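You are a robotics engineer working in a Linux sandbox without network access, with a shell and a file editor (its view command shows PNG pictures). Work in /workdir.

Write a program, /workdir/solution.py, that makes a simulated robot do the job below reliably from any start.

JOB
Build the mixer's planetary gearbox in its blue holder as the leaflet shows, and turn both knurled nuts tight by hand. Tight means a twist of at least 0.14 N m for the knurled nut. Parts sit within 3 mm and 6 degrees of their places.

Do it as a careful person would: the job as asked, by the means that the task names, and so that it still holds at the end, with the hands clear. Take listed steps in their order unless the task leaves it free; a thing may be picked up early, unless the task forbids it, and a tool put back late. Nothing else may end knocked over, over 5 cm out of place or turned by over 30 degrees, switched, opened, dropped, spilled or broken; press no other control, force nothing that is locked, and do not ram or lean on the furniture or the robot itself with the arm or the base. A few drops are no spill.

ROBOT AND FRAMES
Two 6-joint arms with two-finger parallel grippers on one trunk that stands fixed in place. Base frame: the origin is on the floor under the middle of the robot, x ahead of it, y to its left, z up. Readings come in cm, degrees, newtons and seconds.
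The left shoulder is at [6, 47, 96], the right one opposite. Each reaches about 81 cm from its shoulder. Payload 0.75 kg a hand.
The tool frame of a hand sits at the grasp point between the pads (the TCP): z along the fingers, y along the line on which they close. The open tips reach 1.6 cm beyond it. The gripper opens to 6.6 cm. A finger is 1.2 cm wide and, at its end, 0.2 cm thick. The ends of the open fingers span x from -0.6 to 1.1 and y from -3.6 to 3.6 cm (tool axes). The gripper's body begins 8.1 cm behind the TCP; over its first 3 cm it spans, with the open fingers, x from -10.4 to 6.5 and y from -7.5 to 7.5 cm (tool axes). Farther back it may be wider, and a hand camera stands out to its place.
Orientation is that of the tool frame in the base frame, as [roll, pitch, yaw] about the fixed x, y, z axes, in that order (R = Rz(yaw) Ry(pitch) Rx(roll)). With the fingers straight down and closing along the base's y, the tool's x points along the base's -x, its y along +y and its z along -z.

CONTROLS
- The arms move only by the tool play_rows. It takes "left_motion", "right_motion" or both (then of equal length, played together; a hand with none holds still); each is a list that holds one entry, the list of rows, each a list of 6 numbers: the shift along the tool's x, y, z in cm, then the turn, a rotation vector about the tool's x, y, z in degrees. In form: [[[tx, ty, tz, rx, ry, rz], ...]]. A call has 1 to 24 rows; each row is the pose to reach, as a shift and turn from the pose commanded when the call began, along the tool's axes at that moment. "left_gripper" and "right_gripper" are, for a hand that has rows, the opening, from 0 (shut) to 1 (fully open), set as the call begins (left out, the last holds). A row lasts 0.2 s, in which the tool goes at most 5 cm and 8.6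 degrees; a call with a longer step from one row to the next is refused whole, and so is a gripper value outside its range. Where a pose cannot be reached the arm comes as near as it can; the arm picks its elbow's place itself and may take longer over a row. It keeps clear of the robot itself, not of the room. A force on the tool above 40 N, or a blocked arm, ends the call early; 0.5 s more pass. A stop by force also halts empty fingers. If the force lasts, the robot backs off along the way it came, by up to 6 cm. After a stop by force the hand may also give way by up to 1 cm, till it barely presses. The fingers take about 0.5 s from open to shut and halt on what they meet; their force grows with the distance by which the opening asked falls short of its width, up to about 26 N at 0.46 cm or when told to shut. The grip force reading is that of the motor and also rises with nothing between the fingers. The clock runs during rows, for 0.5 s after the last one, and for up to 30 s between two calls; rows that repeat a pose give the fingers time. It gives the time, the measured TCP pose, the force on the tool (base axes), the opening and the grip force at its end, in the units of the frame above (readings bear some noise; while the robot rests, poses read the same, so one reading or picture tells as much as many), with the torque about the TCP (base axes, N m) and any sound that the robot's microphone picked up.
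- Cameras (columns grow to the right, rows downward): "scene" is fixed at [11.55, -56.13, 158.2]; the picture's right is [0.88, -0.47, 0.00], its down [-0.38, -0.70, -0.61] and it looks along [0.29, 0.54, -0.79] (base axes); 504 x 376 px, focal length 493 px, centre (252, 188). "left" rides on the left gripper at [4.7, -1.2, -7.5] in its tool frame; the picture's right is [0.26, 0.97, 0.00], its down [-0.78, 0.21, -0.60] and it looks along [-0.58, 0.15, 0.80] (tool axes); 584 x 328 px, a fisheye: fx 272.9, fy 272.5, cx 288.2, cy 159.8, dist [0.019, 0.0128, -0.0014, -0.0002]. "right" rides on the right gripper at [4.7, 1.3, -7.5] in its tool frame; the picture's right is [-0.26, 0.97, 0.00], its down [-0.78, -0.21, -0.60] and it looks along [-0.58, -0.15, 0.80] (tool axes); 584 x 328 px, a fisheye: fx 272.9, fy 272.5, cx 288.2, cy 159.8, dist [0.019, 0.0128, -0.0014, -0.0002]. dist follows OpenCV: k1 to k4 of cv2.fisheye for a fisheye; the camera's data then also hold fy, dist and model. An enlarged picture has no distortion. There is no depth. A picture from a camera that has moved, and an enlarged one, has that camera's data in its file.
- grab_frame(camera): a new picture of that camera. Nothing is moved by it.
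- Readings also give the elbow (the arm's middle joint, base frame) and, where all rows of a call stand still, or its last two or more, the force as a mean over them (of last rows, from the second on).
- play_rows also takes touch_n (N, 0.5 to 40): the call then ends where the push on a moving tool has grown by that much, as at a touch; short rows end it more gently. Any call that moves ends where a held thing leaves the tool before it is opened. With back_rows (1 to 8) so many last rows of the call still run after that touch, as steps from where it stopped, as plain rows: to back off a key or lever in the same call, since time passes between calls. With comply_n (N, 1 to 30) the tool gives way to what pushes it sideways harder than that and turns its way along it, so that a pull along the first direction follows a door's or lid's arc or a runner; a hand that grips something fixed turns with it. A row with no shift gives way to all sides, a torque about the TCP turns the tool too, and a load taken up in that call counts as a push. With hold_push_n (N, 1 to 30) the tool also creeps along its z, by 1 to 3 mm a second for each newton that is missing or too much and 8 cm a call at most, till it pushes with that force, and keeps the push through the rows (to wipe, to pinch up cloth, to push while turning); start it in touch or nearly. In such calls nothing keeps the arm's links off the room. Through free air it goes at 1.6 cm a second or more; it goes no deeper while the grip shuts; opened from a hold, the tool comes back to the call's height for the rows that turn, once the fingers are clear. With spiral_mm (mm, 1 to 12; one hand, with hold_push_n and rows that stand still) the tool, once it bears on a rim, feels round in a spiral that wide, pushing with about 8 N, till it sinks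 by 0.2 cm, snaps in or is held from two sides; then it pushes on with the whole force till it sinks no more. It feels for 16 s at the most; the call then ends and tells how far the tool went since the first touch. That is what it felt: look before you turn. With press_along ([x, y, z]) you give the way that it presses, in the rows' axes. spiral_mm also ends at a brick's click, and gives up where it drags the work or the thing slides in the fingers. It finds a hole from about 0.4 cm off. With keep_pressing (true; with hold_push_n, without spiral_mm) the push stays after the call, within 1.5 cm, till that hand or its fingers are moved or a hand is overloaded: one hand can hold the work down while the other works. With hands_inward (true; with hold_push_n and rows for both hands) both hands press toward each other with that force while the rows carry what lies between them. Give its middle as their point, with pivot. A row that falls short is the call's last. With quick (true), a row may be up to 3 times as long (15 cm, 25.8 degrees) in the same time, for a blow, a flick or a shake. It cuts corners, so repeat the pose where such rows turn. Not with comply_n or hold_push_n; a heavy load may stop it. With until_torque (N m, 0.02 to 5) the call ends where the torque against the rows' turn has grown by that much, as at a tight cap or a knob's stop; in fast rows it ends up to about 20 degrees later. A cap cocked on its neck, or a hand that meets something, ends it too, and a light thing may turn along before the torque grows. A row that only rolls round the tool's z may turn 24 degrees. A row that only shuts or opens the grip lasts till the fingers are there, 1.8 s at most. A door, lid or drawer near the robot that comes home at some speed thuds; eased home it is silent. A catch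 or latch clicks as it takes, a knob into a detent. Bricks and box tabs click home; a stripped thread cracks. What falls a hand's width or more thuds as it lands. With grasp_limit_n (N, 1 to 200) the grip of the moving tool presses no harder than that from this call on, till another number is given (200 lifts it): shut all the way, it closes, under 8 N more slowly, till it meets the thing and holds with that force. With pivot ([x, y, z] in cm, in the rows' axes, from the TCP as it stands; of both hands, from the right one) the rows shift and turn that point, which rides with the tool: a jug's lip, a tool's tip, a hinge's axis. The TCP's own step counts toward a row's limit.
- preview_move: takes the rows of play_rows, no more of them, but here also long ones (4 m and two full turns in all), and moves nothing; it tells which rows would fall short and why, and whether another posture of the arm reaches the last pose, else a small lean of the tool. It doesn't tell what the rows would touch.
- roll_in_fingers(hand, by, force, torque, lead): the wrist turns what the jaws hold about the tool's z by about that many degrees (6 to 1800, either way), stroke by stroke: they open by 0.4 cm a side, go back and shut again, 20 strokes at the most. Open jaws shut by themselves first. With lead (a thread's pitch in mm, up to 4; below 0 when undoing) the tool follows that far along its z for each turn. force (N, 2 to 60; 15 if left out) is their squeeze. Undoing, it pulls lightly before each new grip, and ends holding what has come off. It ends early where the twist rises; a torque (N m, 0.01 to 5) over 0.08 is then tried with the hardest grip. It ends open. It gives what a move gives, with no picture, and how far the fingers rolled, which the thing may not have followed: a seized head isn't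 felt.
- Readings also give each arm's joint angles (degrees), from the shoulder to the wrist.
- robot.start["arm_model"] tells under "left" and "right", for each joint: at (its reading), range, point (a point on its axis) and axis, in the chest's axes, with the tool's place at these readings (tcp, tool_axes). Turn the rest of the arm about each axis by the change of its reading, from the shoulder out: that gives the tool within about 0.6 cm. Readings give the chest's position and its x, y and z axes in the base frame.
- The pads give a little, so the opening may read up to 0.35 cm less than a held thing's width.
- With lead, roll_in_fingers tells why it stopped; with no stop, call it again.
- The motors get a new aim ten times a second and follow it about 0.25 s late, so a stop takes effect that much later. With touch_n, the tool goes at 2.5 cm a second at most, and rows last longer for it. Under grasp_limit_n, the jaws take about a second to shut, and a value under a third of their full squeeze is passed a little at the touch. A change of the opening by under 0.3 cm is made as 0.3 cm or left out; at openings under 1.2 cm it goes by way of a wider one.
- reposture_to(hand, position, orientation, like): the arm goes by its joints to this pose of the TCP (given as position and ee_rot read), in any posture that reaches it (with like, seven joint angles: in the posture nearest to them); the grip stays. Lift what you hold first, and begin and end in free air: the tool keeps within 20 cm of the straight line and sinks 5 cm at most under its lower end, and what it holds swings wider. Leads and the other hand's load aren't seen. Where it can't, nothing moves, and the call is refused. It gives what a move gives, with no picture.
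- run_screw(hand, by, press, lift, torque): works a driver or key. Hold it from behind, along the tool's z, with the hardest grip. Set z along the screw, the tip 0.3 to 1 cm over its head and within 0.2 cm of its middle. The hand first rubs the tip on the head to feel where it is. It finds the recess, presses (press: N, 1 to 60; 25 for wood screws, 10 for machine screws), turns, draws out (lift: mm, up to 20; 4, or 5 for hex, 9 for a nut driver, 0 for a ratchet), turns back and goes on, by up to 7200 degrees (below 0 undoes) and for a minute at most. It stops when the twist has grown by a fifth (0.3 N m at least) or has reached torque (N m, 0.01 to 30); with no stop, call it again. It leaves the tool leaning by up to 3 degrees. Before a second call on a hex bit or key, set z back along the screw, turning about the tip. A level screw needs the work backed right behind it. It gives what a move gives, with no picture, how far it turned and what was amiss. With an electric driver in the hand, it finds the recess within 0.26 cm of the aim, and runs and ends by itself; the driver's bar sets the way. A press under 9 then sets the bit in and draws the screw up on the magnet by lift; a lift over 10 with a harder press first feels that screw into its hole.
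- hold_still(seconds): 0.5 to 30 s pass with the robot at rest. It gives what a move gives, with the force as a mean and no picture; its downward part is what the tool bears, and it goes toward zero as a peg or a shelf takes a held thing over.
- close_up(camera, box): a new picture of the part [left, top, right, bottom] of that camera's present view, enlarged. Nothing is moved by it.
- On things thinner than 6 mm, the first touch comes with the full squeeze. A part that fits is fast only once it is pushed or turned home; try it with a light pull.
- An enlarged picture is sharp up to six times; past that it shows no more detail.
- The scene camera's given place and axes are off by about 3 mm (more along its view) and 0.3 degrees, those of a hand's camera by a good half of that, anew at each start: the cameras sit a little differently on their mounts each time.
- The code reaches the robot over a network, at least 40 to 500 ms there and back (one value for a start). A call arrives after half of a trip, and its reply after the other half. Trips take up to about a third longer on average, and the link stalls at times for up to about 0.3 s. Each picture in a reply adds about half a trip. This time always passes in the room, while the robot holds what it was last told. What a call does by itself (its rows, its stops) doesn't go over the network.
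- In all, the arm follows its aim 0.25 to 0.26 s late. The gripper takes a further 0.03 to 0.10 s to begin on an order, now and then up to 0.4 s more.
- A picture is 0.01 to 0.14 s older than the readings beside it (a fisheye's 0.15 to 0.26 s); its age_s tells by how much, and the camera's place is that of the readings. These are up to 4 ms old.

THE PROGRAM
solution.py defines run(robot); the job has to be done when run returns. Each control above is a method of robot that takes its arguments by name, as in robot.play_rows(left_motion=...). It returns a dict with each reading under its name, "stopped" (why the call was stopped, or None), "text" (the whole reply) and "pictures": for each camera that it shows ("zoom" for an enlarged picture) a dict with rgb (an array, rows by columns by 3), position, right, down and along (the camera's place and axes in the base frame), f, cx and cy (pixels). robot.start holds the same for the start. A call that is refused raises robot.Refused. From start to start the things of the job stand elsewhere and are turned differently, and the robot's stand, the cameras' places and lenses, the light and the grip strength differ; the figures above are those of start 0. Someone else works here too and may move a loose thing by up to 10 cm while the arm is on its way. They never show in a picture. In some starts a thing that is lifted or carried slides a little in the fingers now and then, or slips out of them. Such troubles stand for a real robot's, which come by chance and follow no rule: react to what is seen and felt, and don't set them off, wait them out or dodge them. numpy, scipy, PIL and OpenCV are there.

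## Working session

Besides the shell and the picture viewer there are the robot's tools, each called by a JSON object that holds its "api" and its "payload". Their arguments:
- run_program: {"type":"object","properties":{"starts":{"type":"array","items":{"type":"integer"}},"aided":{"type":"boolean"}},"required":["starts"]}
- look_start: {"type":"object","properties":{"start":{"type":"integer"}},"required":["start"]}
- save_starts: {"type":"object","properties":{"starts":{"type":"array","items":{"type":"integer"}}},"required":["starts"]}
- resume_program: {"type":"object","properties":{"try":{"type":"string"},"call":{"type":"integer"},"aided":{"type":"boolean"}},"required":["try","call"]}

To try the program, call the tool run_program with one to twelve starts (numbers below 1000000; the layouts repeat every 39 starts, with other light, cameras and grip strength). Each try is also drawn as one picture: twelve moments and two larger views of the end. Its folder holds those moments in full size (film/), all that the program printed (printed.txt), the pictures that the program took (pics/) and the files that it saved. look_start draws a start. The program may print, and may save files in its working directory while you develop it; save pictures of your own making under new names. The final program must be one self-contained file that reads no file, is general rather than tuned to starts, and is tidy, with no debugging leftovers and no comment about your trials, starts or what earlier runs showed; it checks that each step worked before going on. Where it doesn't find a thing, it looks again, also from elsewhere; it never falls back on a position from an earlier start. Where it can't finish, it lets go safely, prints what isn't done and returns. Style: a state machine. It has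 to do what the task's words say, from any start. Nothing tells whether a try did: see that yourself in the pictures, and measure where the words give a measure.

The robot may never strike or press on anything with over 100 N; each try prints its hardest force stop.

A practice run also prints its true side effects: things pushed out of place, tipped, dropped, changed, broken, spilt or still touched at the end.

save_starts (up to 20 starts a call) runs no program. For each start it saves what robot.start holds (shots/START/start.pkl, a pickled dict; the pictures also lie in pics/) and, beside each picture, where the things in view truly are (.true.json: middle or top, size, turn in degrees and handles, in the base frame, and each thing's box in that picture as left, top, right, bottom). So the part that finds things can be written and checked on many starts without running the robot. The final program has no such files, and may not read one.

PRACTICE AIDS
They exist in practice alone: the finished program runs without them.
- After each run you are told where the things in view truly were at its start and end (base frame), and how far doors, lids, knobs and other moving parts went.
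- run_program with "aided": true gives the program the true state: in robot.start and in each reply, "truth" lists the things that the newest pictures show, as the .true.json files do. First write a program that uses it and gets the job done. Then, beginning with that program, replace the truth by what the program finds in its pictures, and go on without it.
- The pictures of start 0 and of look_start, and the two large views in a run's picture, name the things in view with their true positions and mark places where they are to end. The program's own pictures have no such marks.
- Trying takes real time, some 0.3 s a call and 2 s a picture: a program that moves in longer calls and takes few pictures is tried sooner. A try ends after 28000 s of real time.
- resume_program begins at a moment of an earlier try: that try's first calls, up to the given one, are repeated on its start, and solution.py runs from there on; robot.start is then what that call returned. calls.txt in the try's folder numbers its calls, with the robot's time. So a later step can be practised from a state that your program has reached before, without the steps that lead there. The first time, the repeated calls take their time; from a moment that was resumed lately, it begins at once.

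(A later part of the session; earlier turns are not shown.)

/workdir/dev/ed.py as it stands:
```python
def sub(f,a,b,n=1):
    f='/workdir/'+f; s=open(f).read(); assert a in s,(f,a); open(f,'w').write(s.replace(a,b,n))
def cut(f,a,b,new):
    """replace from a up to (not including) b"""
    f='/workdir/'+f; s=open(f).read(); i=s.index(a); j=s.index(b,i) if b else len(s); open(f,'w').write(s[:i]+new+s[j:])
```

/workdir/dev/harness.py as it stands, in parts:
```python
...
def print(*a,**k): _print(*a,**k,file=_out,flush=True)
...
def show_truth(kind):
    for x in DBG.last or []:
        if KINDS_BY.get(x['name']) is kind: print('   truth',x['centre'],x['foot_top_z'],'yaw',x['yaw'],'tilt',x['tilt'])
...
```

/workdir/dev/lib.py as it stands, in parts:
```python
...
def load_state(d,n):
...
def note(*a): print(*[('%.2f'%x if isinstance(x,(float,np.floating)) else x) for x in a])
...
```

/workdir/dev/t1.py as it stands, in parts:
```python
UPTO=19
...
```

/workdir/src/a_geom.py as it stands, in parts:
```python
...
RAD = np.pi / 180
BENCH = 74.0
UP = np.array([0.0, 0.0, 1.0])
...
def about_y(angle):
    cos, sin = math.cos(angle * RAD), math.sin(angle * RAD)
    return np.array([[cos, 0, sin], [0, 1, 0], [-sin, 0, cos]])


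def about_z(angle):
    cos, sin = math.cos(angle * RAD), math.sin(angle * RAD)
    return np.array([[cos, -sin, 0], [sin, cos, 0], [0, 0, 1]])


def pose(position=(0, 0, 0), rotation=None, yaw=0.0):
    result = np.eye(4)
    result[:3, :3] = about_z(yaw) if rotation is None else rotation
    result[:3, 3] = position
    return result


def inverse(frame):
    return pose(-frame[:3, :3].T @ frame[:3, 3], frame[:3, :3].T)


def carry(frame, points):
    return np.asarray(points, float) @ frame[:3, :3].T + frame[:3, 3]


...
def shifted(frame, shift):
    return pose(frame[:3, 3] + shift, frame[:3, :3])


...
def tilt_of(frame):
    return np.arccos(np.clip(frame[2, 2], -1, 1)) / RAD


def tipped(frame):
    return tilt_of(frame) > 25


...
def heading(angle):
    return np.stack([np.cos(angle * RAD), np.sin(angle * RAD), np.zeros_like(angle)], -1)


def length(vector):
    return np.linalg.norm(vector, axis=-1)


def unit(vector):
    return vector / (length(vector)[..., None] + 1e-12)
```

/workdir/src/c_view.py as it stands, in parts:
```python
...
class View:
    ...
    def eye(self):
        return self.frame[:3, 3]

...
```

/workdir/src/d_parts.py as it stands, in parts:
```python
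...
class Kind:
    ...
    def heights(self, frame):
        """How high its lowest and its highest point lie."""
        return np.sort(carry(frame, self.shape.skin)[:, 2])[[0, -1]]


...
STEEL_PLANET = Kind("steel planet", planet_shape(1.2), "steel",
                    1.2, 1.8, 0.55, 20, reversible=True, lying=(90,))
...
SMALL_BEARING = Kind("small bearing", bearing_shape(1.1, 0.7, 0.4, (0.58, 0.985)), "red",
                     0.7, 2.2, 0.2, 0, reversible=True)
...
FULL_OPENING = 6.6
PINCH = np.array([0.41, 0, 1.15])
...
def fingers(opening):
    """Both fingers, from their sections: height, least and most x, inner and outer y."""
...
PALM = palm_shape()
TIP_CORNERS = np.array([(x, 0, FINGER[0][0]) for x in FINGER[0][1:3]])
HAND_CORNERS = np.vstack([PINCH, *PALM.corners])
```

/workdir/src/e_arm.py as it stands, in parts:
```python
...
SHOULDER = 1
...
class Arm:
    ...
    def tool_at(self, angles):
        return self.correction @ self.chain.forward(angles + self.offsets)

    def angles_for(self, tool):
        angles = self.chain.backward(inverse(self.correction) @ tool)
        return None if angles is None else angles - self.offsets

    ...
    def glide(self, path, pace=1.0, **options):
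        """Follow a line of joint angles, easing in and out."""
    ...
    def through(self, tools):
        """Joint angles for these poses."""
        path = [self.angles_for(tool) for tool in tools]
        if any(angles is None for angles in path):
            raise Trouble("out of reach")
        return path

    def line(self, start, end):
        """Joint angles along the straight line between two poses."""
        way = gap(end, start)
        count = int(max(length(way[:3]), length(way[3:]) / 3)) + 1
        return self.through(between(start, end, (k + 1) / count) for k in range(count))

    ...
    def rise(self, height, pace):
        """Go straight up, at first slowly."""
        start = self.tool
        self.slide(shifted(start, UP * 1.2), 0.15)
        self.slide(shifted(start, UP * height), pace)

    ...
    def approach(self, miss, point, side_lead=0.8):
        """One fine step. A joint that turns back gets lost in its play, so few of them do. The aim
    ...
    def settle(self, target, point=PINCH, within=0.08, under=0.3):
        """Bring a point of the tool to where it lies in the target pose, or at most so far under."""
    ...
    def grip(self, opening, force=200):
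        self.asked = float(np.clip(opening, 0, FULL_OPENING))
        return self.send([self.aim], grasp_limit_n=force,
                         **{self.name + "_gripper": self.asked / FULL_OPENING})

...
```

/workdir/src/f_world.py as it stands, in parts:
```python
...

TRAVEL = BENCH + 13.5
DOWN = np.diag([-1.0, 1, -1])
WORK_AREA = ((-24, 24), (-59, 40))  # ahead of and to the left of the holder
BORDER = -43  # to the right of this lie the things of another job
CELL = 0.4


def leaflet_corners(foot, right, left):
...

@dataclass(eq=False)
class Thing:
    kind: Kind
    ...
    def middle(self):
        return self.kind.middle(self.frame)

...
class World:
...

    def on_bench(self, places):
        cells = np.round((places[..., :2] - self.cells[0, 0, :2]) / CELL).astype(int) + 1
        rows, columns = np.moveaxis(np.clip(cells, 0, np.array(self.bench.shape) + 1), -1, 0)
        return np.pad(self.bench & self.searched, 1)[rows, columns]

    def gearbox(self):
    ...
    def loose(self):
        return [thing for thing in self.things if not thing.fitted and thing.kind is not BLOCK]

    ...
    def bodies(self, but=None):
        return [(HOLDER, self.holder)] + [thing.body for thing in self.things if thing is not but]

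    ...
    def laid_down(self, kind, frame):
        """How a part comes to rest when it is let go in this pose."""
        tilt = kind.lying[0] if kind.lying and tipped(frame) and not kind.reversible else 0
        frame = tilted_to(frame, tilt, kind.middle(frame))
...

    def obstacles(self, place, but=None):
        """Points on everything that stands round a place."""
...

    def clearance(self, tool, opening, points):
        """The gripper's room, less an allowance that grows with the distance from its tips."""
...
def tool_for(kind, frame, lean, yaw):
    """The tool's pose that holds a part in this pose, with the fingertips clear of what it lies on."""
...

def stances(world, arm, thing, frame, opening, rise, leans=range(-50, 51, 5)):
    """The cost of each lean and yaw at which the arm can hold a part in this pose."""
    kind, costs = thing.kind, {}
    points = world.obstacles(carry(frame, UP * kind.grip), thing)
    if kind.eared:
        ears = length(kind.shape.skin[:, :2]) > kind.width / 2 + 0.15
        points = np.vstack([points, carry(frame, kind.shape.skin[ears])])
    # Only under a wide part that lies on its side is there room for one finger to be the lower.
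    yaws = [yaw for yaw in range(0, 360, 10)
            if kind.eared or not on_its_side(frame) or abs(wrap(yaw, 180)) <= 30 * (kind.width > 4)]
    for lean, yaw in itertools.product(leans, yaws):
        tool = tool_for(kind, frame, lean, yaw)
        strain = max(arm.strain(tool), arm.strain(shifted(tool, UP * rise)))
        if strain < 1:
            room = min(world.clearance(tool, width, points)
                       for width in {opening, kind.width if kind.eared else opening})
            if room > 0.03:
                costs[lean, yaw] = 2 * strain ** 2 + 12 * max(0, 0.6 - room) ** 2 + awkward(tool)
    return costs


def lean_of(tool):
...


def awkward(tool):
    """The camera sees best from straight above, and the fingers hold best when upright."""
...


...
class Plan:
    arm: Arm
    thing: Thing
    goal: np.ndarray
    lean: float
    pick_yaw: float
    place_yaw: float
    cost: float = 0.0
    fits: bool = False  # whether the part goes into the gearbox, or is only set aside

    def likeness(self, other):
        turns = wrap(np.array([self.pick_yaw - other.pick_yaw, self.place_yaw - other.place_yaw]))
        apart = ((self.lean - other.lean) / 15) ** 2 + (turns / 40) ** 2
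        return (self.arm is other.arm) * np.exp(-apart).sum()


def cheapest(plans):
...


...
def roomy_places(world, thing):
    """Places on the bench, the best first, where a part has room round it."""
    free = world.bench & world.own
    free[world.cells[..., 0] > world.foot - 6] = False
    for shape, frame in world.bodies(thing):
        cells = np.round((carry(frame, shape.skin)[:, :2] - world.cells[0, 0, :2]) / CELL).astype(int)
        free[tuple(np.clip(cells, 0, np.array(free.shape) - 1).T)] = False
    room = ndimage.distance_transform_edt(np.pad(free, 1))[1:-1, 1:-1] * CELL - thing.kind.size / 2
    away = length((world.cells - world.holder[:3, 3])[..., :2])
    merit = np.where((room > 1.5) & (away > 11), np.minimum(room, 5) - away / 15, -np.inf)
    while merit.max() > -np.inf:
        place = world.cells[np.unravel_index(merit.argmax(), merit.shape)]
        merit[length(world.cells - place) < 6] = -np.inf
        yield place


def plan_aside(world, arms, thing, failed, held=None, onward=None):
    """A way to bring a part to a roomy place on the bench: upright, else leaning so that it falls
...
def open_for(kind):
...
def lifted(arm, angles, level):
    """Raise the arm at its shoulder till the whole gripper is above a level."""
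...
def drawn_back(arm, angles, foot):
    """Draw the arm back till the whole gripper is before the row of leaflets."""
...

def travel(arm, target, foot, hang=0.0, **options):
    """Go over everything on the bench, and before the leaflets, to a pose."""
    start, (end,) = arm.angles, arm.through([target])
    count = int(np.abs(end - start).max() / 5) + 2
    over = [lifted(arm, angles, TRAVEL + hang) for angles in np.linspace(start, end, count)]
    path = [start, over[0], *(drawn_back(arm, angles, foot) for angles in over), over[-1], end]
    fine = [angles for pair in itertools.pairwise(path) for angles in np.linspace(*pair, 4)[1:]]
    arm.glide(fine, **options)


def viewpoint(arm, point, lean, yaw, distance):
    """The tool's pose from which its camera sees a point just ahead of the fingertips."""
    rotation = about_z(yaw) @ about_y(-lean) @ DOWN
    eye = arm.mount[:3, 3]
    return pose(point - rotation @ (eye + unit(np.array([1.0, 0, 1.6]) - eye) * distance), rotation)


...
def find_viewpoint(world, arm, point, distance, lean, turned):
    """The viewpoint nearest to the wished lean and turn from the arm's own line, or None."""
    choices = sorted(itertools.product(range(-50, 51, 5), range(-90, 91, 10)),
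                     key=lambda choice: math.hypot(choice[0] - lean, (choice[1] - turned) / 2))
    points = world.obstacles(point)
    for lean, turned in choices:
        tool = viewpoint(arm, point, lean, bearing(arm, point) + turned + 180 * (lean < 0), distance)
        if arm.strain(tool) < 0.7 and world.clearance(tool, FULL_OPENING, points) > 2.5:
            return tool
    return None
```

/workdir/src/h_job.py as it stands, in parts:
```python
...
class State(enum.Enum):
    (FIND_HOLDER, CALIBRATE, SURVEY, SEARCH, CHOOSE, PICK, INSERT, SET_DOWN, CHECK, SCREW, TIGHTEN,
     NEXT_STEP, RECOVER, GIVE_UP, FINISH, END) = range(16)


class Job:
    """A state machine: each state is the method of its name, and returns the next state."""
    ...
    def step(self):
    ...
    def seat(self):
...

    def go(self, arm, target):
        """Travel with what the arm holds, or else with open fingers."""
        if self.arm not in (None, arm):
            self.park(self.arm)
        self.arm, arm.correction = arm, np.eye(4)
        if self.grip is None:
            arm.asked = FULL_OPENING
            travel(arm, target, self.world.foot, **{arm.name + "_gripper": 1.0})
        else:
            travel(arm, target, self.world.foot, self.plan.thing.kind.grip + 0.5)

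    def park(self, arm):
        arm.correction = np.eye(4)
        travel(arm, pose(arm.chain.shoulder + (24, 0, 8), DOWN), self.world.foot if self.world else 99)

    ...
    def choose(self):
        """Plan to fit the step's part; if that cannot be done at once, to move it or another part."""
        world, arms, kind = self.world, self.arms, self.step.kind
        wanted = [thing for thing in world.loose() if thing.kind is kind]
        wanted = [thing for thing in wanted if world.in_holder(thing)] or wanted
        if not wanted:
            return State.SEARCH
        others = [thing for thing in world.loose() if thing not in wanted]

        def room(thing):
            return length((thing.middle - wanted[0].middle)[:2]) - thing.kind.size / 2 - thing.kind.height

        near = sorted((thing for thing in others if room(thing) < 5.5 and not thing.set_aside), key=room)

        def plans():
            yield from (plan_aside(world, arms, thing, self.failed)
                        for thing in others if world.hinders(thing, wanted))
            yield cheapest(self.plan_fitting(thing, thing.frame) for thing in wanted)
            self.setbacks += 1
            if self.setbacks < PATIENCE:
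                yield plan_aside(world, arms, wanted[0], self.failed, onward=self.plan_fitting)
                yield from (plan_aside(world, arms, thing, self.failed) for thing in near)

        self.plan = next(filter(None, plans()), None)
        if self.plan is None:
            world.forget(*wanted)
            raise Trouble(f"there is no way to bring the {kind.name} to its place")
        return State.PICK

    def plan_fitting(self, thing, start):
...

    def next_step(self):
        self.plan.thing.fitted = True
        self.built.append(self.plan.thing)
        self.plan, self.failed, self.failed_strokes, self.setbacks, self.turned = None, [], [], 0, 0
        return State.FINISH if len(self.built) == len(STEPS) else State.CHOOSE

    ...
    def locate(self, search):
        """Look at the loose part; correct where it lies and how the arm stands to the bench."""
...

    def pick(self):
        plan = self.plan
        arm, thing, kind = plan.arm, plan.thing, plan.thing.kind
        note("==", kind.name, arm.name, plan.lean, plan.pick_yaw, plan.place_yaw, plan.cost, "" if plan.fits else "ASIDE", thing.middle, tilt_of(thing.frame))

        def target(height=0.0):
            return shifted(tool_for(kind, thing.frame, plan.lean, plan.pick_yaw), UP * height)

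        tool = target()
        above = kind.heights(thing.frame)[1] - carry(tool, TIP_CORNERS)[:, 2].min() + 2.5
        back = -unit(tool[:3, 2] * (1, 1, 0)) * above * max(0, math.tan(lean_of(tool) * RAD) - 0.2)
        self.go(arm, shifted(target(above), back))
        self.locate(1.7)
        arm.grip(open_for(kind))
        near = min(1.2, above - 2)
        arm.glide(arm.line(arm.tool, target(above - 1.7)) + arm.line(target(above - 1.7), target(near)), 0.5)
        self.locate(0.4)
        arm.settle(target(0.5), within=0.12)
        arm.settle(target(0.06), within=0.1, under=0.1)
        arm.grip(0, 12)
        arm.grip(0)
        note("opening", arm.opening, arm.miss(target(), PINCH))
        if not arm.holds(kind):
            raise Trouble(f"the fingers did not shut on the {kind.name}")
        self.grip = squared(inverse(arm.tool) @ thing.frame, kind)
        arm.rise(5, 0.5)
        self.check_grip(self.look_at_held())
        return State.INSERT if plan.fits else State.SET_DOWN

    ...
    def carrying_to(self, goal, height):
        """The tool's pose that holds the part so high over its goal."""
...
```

View /workdir/runs/057_start27/film.png

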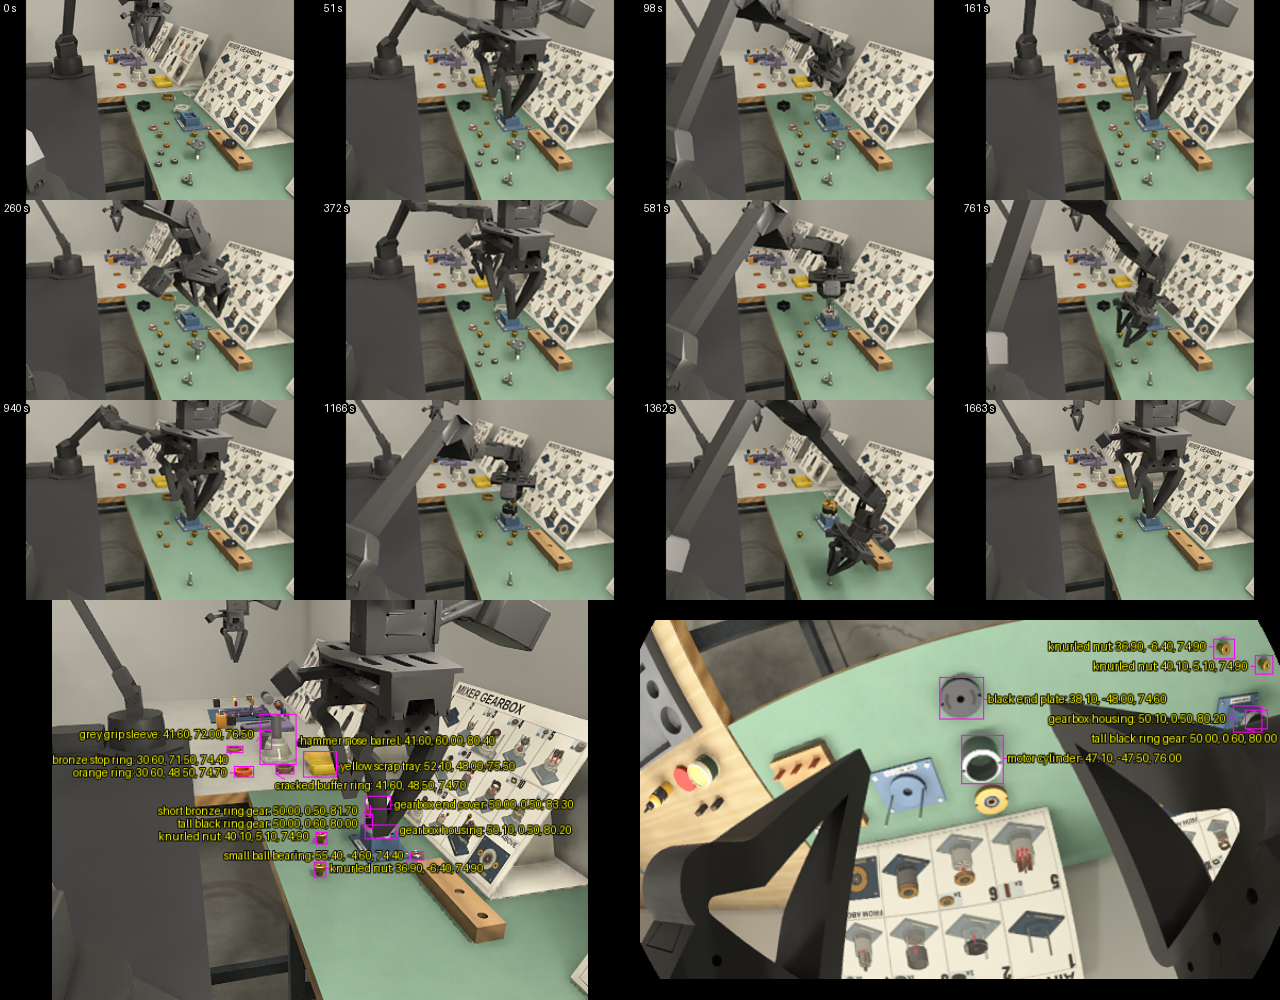

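```bash
cd /workdir; cat dev/t3.py | head -40; cat > /tmp/ed1.py <<'P'
exec(open('/workdir/dev/ed.py').read())
W='src/f_world.py'; J='src/h_job.py'
sub(W,'''TRAVEL = BENCH + 13.5
''','''TRAVEL = BENCH + 13.5  # above everything on the bench
''')
sub(W,'''    def on_bench(self, places):
        cells = np.round((places[..., :2] - self.cells[0, 0, :2]) / CELL).astype(int) + 1
        rows, columns = np.moveaxis(np.clip(cells, 0, np.array(self.bench.shape) + 1), -1, 0)
        return np.pad(self.bench & self.searched, 1)[rows, columns]
''','''    def cell_of(self, places):
        """The rows and columns of the cells that are nearest to these places."""
        cells = np.round((places[..., :2] - self.cells[0, 0, :2]) / CELL).astype(int)
        return tuple(np.moveaxis(np.clip(cells, 0, np.array(self.bench.shape) - 1), -1, 0))

    def on_bench(self, places):
        return np.pad((self.bench & self.searched)[1:-1, 1:-1], 1)[self.cell_of(places)]

    def relief(self, but):
        """How high one has to pass each cell, to be well clear of what stands near it."""
        tops = np.where(self.own, BENCH, TRAVEL - 2.5)
        for shape, frame in self.bodies(but):
            skin = carry(frame, shape.skin)
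            np.maximum.at(tops, self.cell_of(skin), skin[:, 2])
        return np.pad(ndimage.maximum_filter(tops, 17)[1:-1, 1:-1] + 2.5, 1, constant_values=TRAVEL)
''')
sub(W,'''        cells = np.round((carry(frame, shape.skin)[:, :2] - world.cells[0, 0, :2]) / CELL).astype(int)
        free[tuple(np.clip(cells, 0, np.array(free.shape) - 1).T)] = False
''','''        free[world.cell_of(carry(frame, shape.skin))] = False
''')
sub(W,'''    fits: bool = False  # whether the part goes into the gearbox, or is only set aside
''','''    fits: bool = False  # whether the part goes into the gearbox, or is only set aside
    drags: bool = False  # whether it is slid along the bench, and not taken
''')
sub(W,'''@dataclass
class Stroke:''','''def tool_on(kind, frame, lean, yaw):
    """The tool's pose that puts the lower corner of the shut fingertips on top of a part."""
    rotation = about_z(yaw) @ about_y(-lean) @ DOWN
    top = np.r_[kind.middle(frame)[:2], kind.heights(frame)[1]]
    return pose(top - rotation @ TIP_CORNERS[int(lean > 0)], rotation)


def plan_drag(world, arms, thing, failed, onward):
    """A way to slide a small part that is hemmed in to a pose for which onward gives a further plan."""
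    kind, plans = thing.kind, []
    bottom, top = kind.heights(thing.frame)
    if kind.size > 4 or top > BENCH + 2.9:
        return None
    points = world.obstacles(np.r_[thing.middle[:2], top], thing)
    beside = points[(points[:, 2] > bottom + 0.2) & (points[:, 2] < top + 1)]

    def cost_of(arm, lean, yaw, frame):
        tool = tool_on(kind, frame, lean, yaw)
        strain = max(arm.strain(tool), arm.strain(shifted(tool, UP * 5)))
        room = world.clearance(shifted(tool, -UP * 0.2), 0, points) if strain < 1 else 0
        return 2 * strain ** 2 + 12 * max(0, 0.8 - room) ** 2 + awkward(tool) if room > 0.1 else np.inf

    costs = {stance: cost_of(*stance, thing.frame)
             for stance in itertools.product(arms, range(-50, 51, 5), range(0, 360, 10))}
    easiest = sorted(costs, key=costs.get)[:20]
    for angle, distance in itertools.product(np.arange(0.0, 360, 20), (3, 5)):
        way = [shifted(thing.frame, heading(angle) * far) for far in np.linspace(0, distance, 6)]
        rooms = [length((beside - kind.middle(frame))[:, :2]).min(initial=9) for frame in way]
        if min(rooms) < min(rooms[0], kind.size / 2 + 0.3) - 0.1 or not world.on_bench(kind.middle(way[-1])):
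            continue
        cost, (arm, lean, yaw) = min(((max(cost_of(*stance, frame) for frame in way), stance)
                                      for stance in easiest), key=lambda entry: entry[0])
        further = cost < np.inf and onward(thing, world.laid_down(kind, way[-1]))
        if further:
            plans.append(Plan(arm, thing, way[-1], lean, yaw, yaw, drags=True))
            plans[-1].cost = cost + further.cost + distance / 4 + sum(map(plans[-1].likeness, failed))
    return cheapest(plans)


@dataclass
class Stroke:''')
cut(W,'def travel(arm, target','def viewpoint(','''def way_over(arm, target, foot, level):
    """Joint angles that lead to a pose, above a level and before the leaflets."""
    start, (end,) = arm.angles, arm.through([target])
    count = int(np.abs(end - start).max() / 5) + 2
    over = [lifted(arm, angles, level) for angles in np.linspace(start, end, count)]
    path = [start, over[0], *(drawn_back(arm, angles, foot) for angles in over), over[-1], end]
    return np.array([angles for pair in itertools.pairwise(path) for angles in np.linspace(*pair, 4)[1:]])


def travel(arm, target, foot, **options):
    arm.glide(way_over(arm, target, foot, TRAVEL), **options)


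def ferry(world, arm, target, thing, grip):
    """Carry a part to a pose, gently and no higher than need be, so that it has not far to fall."""
    kind, relief = thing.kind, world.relief(thing)
    load = np.vstack([fingers(kind.width).skin[::3], PALM.skin[::7], carry(grip, kind.shape.skin[::3])])
    way = way_over(arm, target, world.foot, BENCH + 4.5 + kind.grip)
    path = np.vstack([arm.angles, way])
    for _ in range(2):
        tools = np.array([arm.tool_at(angles) for angles in path])
        loads, places = [carry(tool, load) for tool in tools], tools[:, :2, 3]
        lacks = np.array([(relief[world.cell_of(points)] - points[:, 2]).max() for points in loads])
        ramp = (lacks - length(places[:, None] - places)).max(1).clip(0)
        path[:, SHOULDER] -= ramp / length(places - arm.chain.shoulder[:2]) / RAD
    arm.glide([*path, way[-1]], 0.7)


''')
cut(J,'    def go(self, arm, target):','    def park(','''    def go(self, arm, target, opening=FULL_OPENING):
        """Travel with what the arm holds, or else with open fingers."""
        if self.arm not in (None, arm):
            self.park(self.arm)
        self.arm, arm.correction = arm, np.eye(4)
        if self.grip is None:
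            arm.asked = opening
            travel(arm, target, self.world.foot, **{arm.name + "_gripper": opening / FULL_OPENING})
        else:
            ferry(self.world, arm, target, self.plan.thing, self.grip)

''')
sub(J,'''    (FIND_HOLDER, CALIBRATE, SURVEY, SEARCH, CHOOSE, PICK, INSERT, SET_DOWN, CHECK, SCREW, TIGHTEN,
     NEXT_STEP, RECOVER, GIVE_UP, FINISH, END) = range(16)''','''    (FIND_HOLDER, CALIBRATE, SURVEY, SEARCH, CHOOSE, DRAG, PICK, INSERT, SET_DOWN, CHECK, SCREW, TIGHTEN,
     NEXT_STEP, RECOVER, GIVE_UP, FINISH, END) = range(17)''')
sub(J,'''                yield from (plan_aside(world, arms, thing, self.failed) for thing in near)
''','''                yield from (plan_aside(world, arms, thing, self.failed) for thing in near)
                yield plan_drag(world, arms, wanted[0], self.failed, self.plan_taking)
''')
sub(J,'''to its place")
        return State.PICK
''','''to its place")
        return State.DRAG if self.plan.drags else State.PICK
''')
sub(J,'''    def next_step(self):''','''    def plan_taking(self, thing, start):
        """The easiest way to take a part from this pose, or None."""
        frame, thing.frame = thing.frame, start
        plans = [Plan(arm, thing, start, *stance, stance[1], cost) for arm in self.arms
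                 for stance, cost in stances(self.world, arm, thing, start, open_for(thing.kind), 5).items()]
        thing.frame = frame
        return cheapest(plans)

    def next_step(self):''') if 0 else None
sub(J,'self.failed, self.plan_taking)','self.failed)')
sub(W,'''def plan_drag(world, arms, thing, failed, onward):
    """A way to slide a small part that is hemmed in to a pose for which onward gives a further plan."""''','''def plan_drag(world, arms, thing, failed):
    """A way to slide a small part that is hemmed in to where the fingers have room to take it."""''')
sub(W,'''        further = cost < np.inf and onward(thing, world.laid_down(kind, way[-1]))
        if further:
            plans.append(Plan(arm, thing, way[-1], lean, yaw, yaw, drags=True))
            plans[-1].cost = cost + further.cost + distance / 4 + sum(map(plans[-1].likeness, failed))
''','''        end, leans = world.laid_down(kind, way[-1]), range(-140, 141, 10) if tipped(thing.frame) else LEANS
        grasps = stances(world, arm, thing, end, open_for(kind), 5, leans) if cost < np.inf else {}
        if grasps:
            plan = Plan(arm, thing, way[-1], lean, yaw, yaw, drags=True)
            plan.cost = cost + min(grasps.values()) + distance / 4 + sum(map(plan.likeness, failed))
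            plans.append(plan)
''')
sub(W,'''CELL = 0.4
''','''CELL = 0.4
LEANS = range(-50, 51, 5)
''')
sub(W,'opening, rise, leans=range(-50, 51, 5)):','opening, rise, leans=LEANS):')
sub(W,'itertools.product(arms, range(-50, 51, 5), range(0, 360, 10))','itertools.product(arms, LEANS, range(0, 360, 10))')
sub(W,'itertools.product(range(-50, 51, 5), range(-90, 91, 10))','itertools.product(LEANS, range(-90, 91, 10))')
cut(J,'    def pick(self):','        arm.settle(target(0.06), within','''    def reach(self, tool_of, opening):
        """Bring the fingers just over their pose at the loose part, and see on the way where that is."""
        plan = self.plan
        arm, thing, kind = plan.arm, plan.thing, plan.thing.kind
        note("==", kind.name, arm.name, plan.lean, plan.pick_yaw, plan.place_yaw, plan.cost, "DRAG" if plan.drags else "" if plan.fits else "ASIDE", thing.middle, tilt_of(thing.frame))

        def target(height=0.0):
            return shifted(tool_of(kind, thing.frame, plan.lean, plan.pick_yaw), UP * height)

        tool = target()
        above = kind.heights(thing.frame)[1] - carry(tool, TIP_CORNERS)[:, 2].min() + 2.5
        back = -unit(tool[:3, 2] * (1, 1, 0)) * above * max(0, math.tan(lean_of(tool) * RAD) - 0.2)
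        hover, points = shifted(target(above), back), self.world.obstacles(thing.middle, thing)
        self.go(arm, hover, FULL_OPENING if self.world.has_room(hover, FULL_OPENING, points) else opening)
        self.locate(1.7)
        arm.grip(opening)
        near = min(1.2, max(above - 2, 0.8))
        arm.glide(arm.line(arm.tool, target(above - 1.7)) + arm.line(target(above - 1.7), target(near)), 0.5)
        self.locate(0.4)
        arm.settle(target(0.5), within=0.12)
        return target

    def drag(self):
        """Slide a part along the bench under the shut fingertips, and look where it has got to."""
        arm, thing = self.plan.arm, self.plan.thing
        way = (self.plan.goal - thing.frame)[:3, 3]
        end, free, touched = shifted(self.reach(tool_on, 0)(), way), arm.force[2], False
        trace = []
        for _ in range(40):
            miss, push = arm.miss(end, PINCH), arm.force[2] - free
            trace.append("%.2f/%.2f/%.0f" % (length(miss[:2]), -miss[2], push))
            touched |= miss[2] > 0.3 or (push > 3 and miss[2] > -0.2)
            if length(miss[:2]) < 0.3:
                break
            miss[:2] *= touched * min(1, 0.7 / length(miss[:2]))
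            miss[2] = np.clip((push - 5) / 25, max(-0.2, miss[2] - 0.45), 0.15)
            arm.approach(miss, PINCH, 1.2)
        note("drag", *trace)
        arm.rise(4, 0.3)
        self.world.things.remove(thing)
        self.failed.append(self.plan)
        self.plan, self.last_seen = None, np.r_[arm.tool[:2, 3], BENCH]
        return State.SEARCH

    def pick(self):
        plan = self.plan
        arm, thing, kind = plan.arm, plan.thing, plan.thing.kind
        target = self.reach(tool_for, open_for(kind))
''')
sub(J,'''        hover, points = shifted(target(above), back), self.world.obstacles(thing.middle, thing)
        self.go(arm, hover, FULL_OPENING if self.world.has_room(hover, FULL_OPENING, points) else opening)
''','''        hover = shifted(target(above), back)
        room = self.world.clearance(hover, FULL_OPENING, self.world.obstacles(thing.middle, thing))
        self.go(arm, hover, FULL_OPENING if room > 0.1 else opening)
''')
P
python3 /tmp/ed1.py; ./mk harness n0 t1
cat > /tmp/c27.py <<'P'
exec(open('/workdir/dev/lib.py').read())
import time
d='runs/057_start27'
for n in (164,818):
    job=load_state(d,n); w=job.world
    for a in job.arms: a.correction=np.eye(4)
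    b=[t for t in w.things if t.kind is SMALL_BEARING][0]
    t=time.time(); p=plan_drag(w,job.arms,b,[]); print(time.time()-t, p and (p.arm.name,p.lean,p.pick_yaw,p.cost,p.goal[:3,3]))
    if p and n==818:
        q=job.plan_fitting(b,p.goal); print(q and (q.arm.name,q.lean,q.pick_yaw,q.cost))
P
python3 /tmp/c27.py
```

```text
# lays parts on their side or upside down before the job goes on
TODO=None
_c3=Job.choose
def _sab(job):
    global TODO
    w=job.world
    if TODO is None:
        k=int(abs(job.robot.start['left_position'][0]*100))%4
        TODO=[[(NUT,90),(NUT,180),(PINION,90)],[(NUT,90),(STEEL_PLANET,90),(BLACK_CARRIER,45)],[(NUT,75),(PINION,90),(BRONZE_PLANET,90)],[(BLACK_CARRIER,45),(NUT,90),(NUT,180)]][k]
        note('SAB',[(a.name,b) for a,b in TODO]); job.tries=0
    if getattr(job,'victim',None) is not None:
        if job.victim in w.things: w.things.remove(job.victim); job.last_seen=np.r_[job.victim.middle[:2],BENCH]
        job.victim=None; job.setbacks=0; job.failed=[]; return State.SEARCH
    while TODO:
        kind,tilt=TODO.pop(0)
        ts=[t for t in w.loose() if t.kind is kind and tipped(t.frame)==(tilt>150)]
        plans=[]
        for t in ts[:1]:
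            for place in itertools.islice(roomy_places(w,t),2):
                for yaw in range(0,360,60):
                    g=pose(rotation=about_z(yaw)@about_y(tilt)); g=shifted(g,place-kind.middle(g)*(1,1,0)-UP*kind.heights(g)[0])
                    plans.append(plan_transfer(w,job.arms,t,t.frame,g,5,[]))
        p=cheapest(plans); note('SAB',kind.name,tilt,p is not None)
        if p: job.plan=p; job.victim=p.thing; return State.PICK
    return _c3(job)
Job.choose=_sab
2.768829107284546 ('right', -25, 210, np.float64(3.1932601103861264), array([58.14, -5.79, 74.  ]))
3.5092711448669434 ('right', 30, 60, np.float64(3.6767585843202935), array([57.61, -6.69, 74.  ]))
('right', -30, 240, np.float64(0.9363884332016114))
```

```bash
cd /workdir; python3 - <<'P'
exec(open('/workdir/dev/ed.py').read())
W='src/f_world.py'
sub(W,'''        if min(rooms) < min(rooms[0], kind.size / 2 + 0.3) - 0.1 or not world.on_bench(kind.middle(way[-1])):
            continue
''','''        place = kind.middle(way[-1])
        if (min(rooms) < min(rooms[0], kind.size / 2 + 0.3) - 0.1 or not world.on_bench(place)
                or world.leaflets.distance(place[None])[0] < kind.size / 2 + 1):
            continue
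''')
P
cat > dev/t4.py <<'P'
# drags parts once UPTO steps are built
TODO=[SMALL_BEARING,STEEL_PLANET]
_c4=Job.choose
def _drg(job):
    if len(job.built)>=UPTO:
        while TODO:
            kind=TODO.pop(0); t=min([t for t in job.world.loose() if t.kind is kind],key=lambda t:length(t.middle-job.seat[:3,3]))
            show_truth(kind)
            p=plan_drag(job.world,job.arms,t,[]); note('DRAGTEST',kind.name,t.middle,p and p.goal[:3,3])
            if p: job.plan=p; return State.DRAG
        show_truth(STEEL_PLANET)
    return _c4(job)
Job.choose=_drg
P
U=3 ./mk harness n0 t1 t4; python3 /tmp/c27.py
cat > /tmp/fe.py <<'P'
# offline check of the low carry
exec(open('/workdir/dev/lib.py').read())
import time
for s in (20,22,23,25):
  d='runs/057_start%d'%s
  ns=sorted(int(f[-8:-4]) for f in glob.glob(d+'/state_*'))
  for n in ns[::2]:
    job=load_state(d,n); w=job.world
    for a in job.arms: a.correction=np.eye(4)
    ts=[t for t in w.loose() if t.kind is job.step.kind]
    p=cheapest(job.plan_fitting(t,t.frame) for t in ts)
    if not p: continue
    job.plan=p; arm=p.arm; t=p.thing; k=t.kind
    tool=tool_for(k,t.frame,p.lean,p.pick_yaw); job.grip=inverse(tool)@t.frame
    arm.angles=arm.angles_for(shifted(tool,UP*5)); got=[]
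    arm.glide=lambda path,pace: got.append(np.array(path))
    t0=time.time(); ferry(w,arm,job.carrying_to(job.seat,max(job.step.entry+1.5,BENCH+10.5-job.seat[2,3]-k.grip)),t,job.grip); t0=time.time()-t0
    pts=np.vstack([carry(f,s_.skin) for s_,f in w.bodies(t)]); hs=[]; rooms=[]; wall=[]
    for q in got[0]:
        T=arm.tool_at(q); F=T@job.grip; hs.append(k.heights(F)[0]-BENCH)
        rooms.append(min(k.shape.distance(carry(inverse(F),pts)).min(),fingers(k.width).distance(carry(inverse(T),pts)).min(),PALM.distance(carry(inverse(T),pts)).min()))
        wall.append(w.walls.distance(carry(T,HAND_CORNERS)).min())
    print(s,k.name[:12],len(hs),'%.2fs'%t0,'room %.1f (end %.1f) wall %.1f'%(min(rooms[:-1]),rooms[-1],min(wall)),np.array(hs)[np.linspace(0,len(hs)-1,10).astype(int)].round(1))
P
python3 /tmp/fe.py
```

```text
1.2223196029663086 ('right', 25, 60, np.float64(3.736479099966844), array([56.82, -7.36, 74.  ]))
1.632390022277832 ('right', 30, 70, np.float64(5.05063557923738), array([56.82, -7.36, 74.  ]))
('right', -25, 250, np.float64(1.392291527548789))
20 housing 164 0.04s room 2.7 (end 2.7) wall 4.0 [5.  5.5 6.1 6.1 6.1 6.9 7.9 8.4 8.7 8.9]
20 output carri 188 0.04s room 2.7 (end 1.4) wall 7.4 [ 5.   5.2  5.5  6.7  6.6  8.5 12.2 12.3 12.3  6.5]
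20 steel planet 101 0.02s room 2.6 (end 0.8) wall 6.1 [ 5.   5.2  5.7  6.2  6.9  7.4  9.9 12.4 12.3  9.9]
20 steel planet 62 0.01s room 2.8 (end 1.0) wall 6.1 [ 5.   5.   5.6  6.2  6.9  9.5 12.4 12.3 12.3  9.9]
20 black planet 125 0.02s room 2.8 (end 1.3) wall 3.9 [ 7.   7.   7.1  7.3  9.7 12.3 12.4 12.4 12.4  9.2]
20 bronze plane 98 0.02s room 2.6 (end 0.9) wall 5.9 [ 5.   5.2  6.2  8.3  9.7 12.1 12.3 12.3 12.3 10.2]
20 short bronze 173 0.03s room 2.5 (end 1.6) wall 6.0 [ 5.   4.8  5.4  7.5  9.9 11.6 12.3 12.4 12.4 11.4]
20 end cover 74 0.02s room 2.5 (end 1.6) wall 6.5 [ 5.   5.1  5.4  6.1  6.9 10.5 13.4 13.7 13.7 12.8]
20 knurled nut 89 0.02s room 2.7 (end 1.6) wall 5.3 [ 5.2  5.4  7.3  9.  11.5 12.2 12.3 12.4 13.7 11.4]
22 housing 140 0.03s room 3.2 (end 5.3) wall 7.2 [5.  4.8 4.6 4.6 4.9 5.4 6.1 7.  8.1 8.9]
22 steel planet 50 0.01s room 3.1 (end 1.5) wall 6.2 [ 5.   5.   5.4  6.1  8.6 12.4 12.4 12.3 12.3  9.9]
22 steel planet 209 0.04s room 2.9 (end 1.4) wall 6.2 [ 5.   5.2  5.6  6.8  8.7 11.2 12.3 12.3 12.3  9.9]
22 black planet 146 0.03s room 2.7 (end 1.2) wall 7.9 [ 7.   6.6  6.2  6.   7.4 11.  12.4 12.4 12.4  9.2]
22 bronze plane 26 0.01s room 2.5 (end 1.0) wall 6.0 [ 5.   5.   5.   5.8  7.1 10.4 12.3 12.3 12.3 10.2]
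22 short bronze 134 0.03s room 2.5 (end 1.6) wall 5.8 [ 6.2  5.   4.1  5.7  8.3 11.4 12.3 12.3 12.3 11.4]
22 end cover 149 0.04s room 2.2 (end 1.6) wall 1.9 [ 5.   5.4  5.3  5.6  5.8  6.5 11.1 13.7 13.7 12.7]
22 knurled nut 32 0.01s room 3.0 (end 1.6) wall 13.1 [11.9 11.9 11.9 12.3 12.4 12.7 13.3 13.8 13.8 11.4]
23 housing 53 0.01s room 3.4 (end 5.3) wall 7.2 [5.  5.  5.3 5.8 6.3 6.8 7.5 8.2 8.9 8.9]
23 output carri 143 0.03s room 2.4 (end 1.4) wall 8.5 [ 5.   3.8  5.   6.9  7.   6.8 10.4 12.5 12.4  6.5]
23 steel planet 44 0.01s room 2.6 (end 1.0) wall 6.2 [ 5.   5.   5.4  6.   7.5 10.2 12.3 12.3 12.3  9.9]
23 steel planet 86 0.02s room 2.6 (end 1.0) wall 5.0 [ 6.2  6.2  3.7  4.4  4.4  9.7 12.6 12.4 12.4  9.9]
23 black planet 158 0.03s room 2.3 (end 1.3) wall 7.4 [ 7.   6.   6.   7.3  9.5 12.3 12.3 12.4 12.4  9.2]
23 bronze plane 149 0.03s room 2.6 (end 1.9) wall 5.5 [10.4  8.2  5.3  5.6  8.3 12.3 12.4 12.4 12.4 10.2]
23 short bronze 98 0.02s room 2.4 (end 1.6) wall 5.9 [ 5.   5.   5.1  5.4  5.9  8.3 12.3 12.4 12.4 11.4]
23 end cover 140 0.03s room 2.1 (end 1.6) wall 3.9 [ 5.   4.5  3.8  3.4  3.5  6.2 12.1 13.7 13.7 12.8]
23 knurled nut 170 0.03s room 1.9 (end 1.6) wall 9.7 [ 7.9  9.7 11.9 13.4 13.7 13.7 13.8 13.7 14.  11.4]
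25 housing 35 0.01s room 4.0 (end 4.4) wall 7.2 [5.  5.  5.2 5.9 6.7 7.2 8.  8.7 8.9 8.9]
25 output carri 47 0.01s room 2.6 (end 1.4) wall 11.0 [ 6.4  6.4  8.5 11.3 12.4 12.4 12.4 12.4 12.4  6.5]
25 steel planet 95 0.02s room 2.7 (end 0.9) wall 6.1 [ 5.   5.2  5.6  7.   9.3 11.7 12.3 12.3 12.3  9.9]
25 steel planet 95 0.02s room 2.6 (end 0.8) wall 6.1 [ 5.   5.2  5.6  6.2  6.9 12.2 12.4 12.4 12.3  9.9]
25 black planet 131 0.02s room 2.7 (end 1.2) wall 3.8 [ 7.   7.   7.1  7.3  9.3 11.7 12.4 12.3 12.4  9.2]
25 bronze plane 83 0.02s room 2.6 (end 0.8) wall 5.9 [ 5.   5.1  5.5  6.   7.1  9.4 12.3 12.3 12.3 10.2]
25 short bronze 65 0.01s room 2.5 (end 1.6) wall 3.6 [ 5.   5.   5.7  8.4 12.3 12.5 12.5 12.5 12.4 11.4]
25 knurled nut 44 0.01s room 2.6 (end 1.6) wall 6.8 [ 5.2  5.2  5.6  6.6  7.6 12.  13.7 13.7 13.7 11.4]
```

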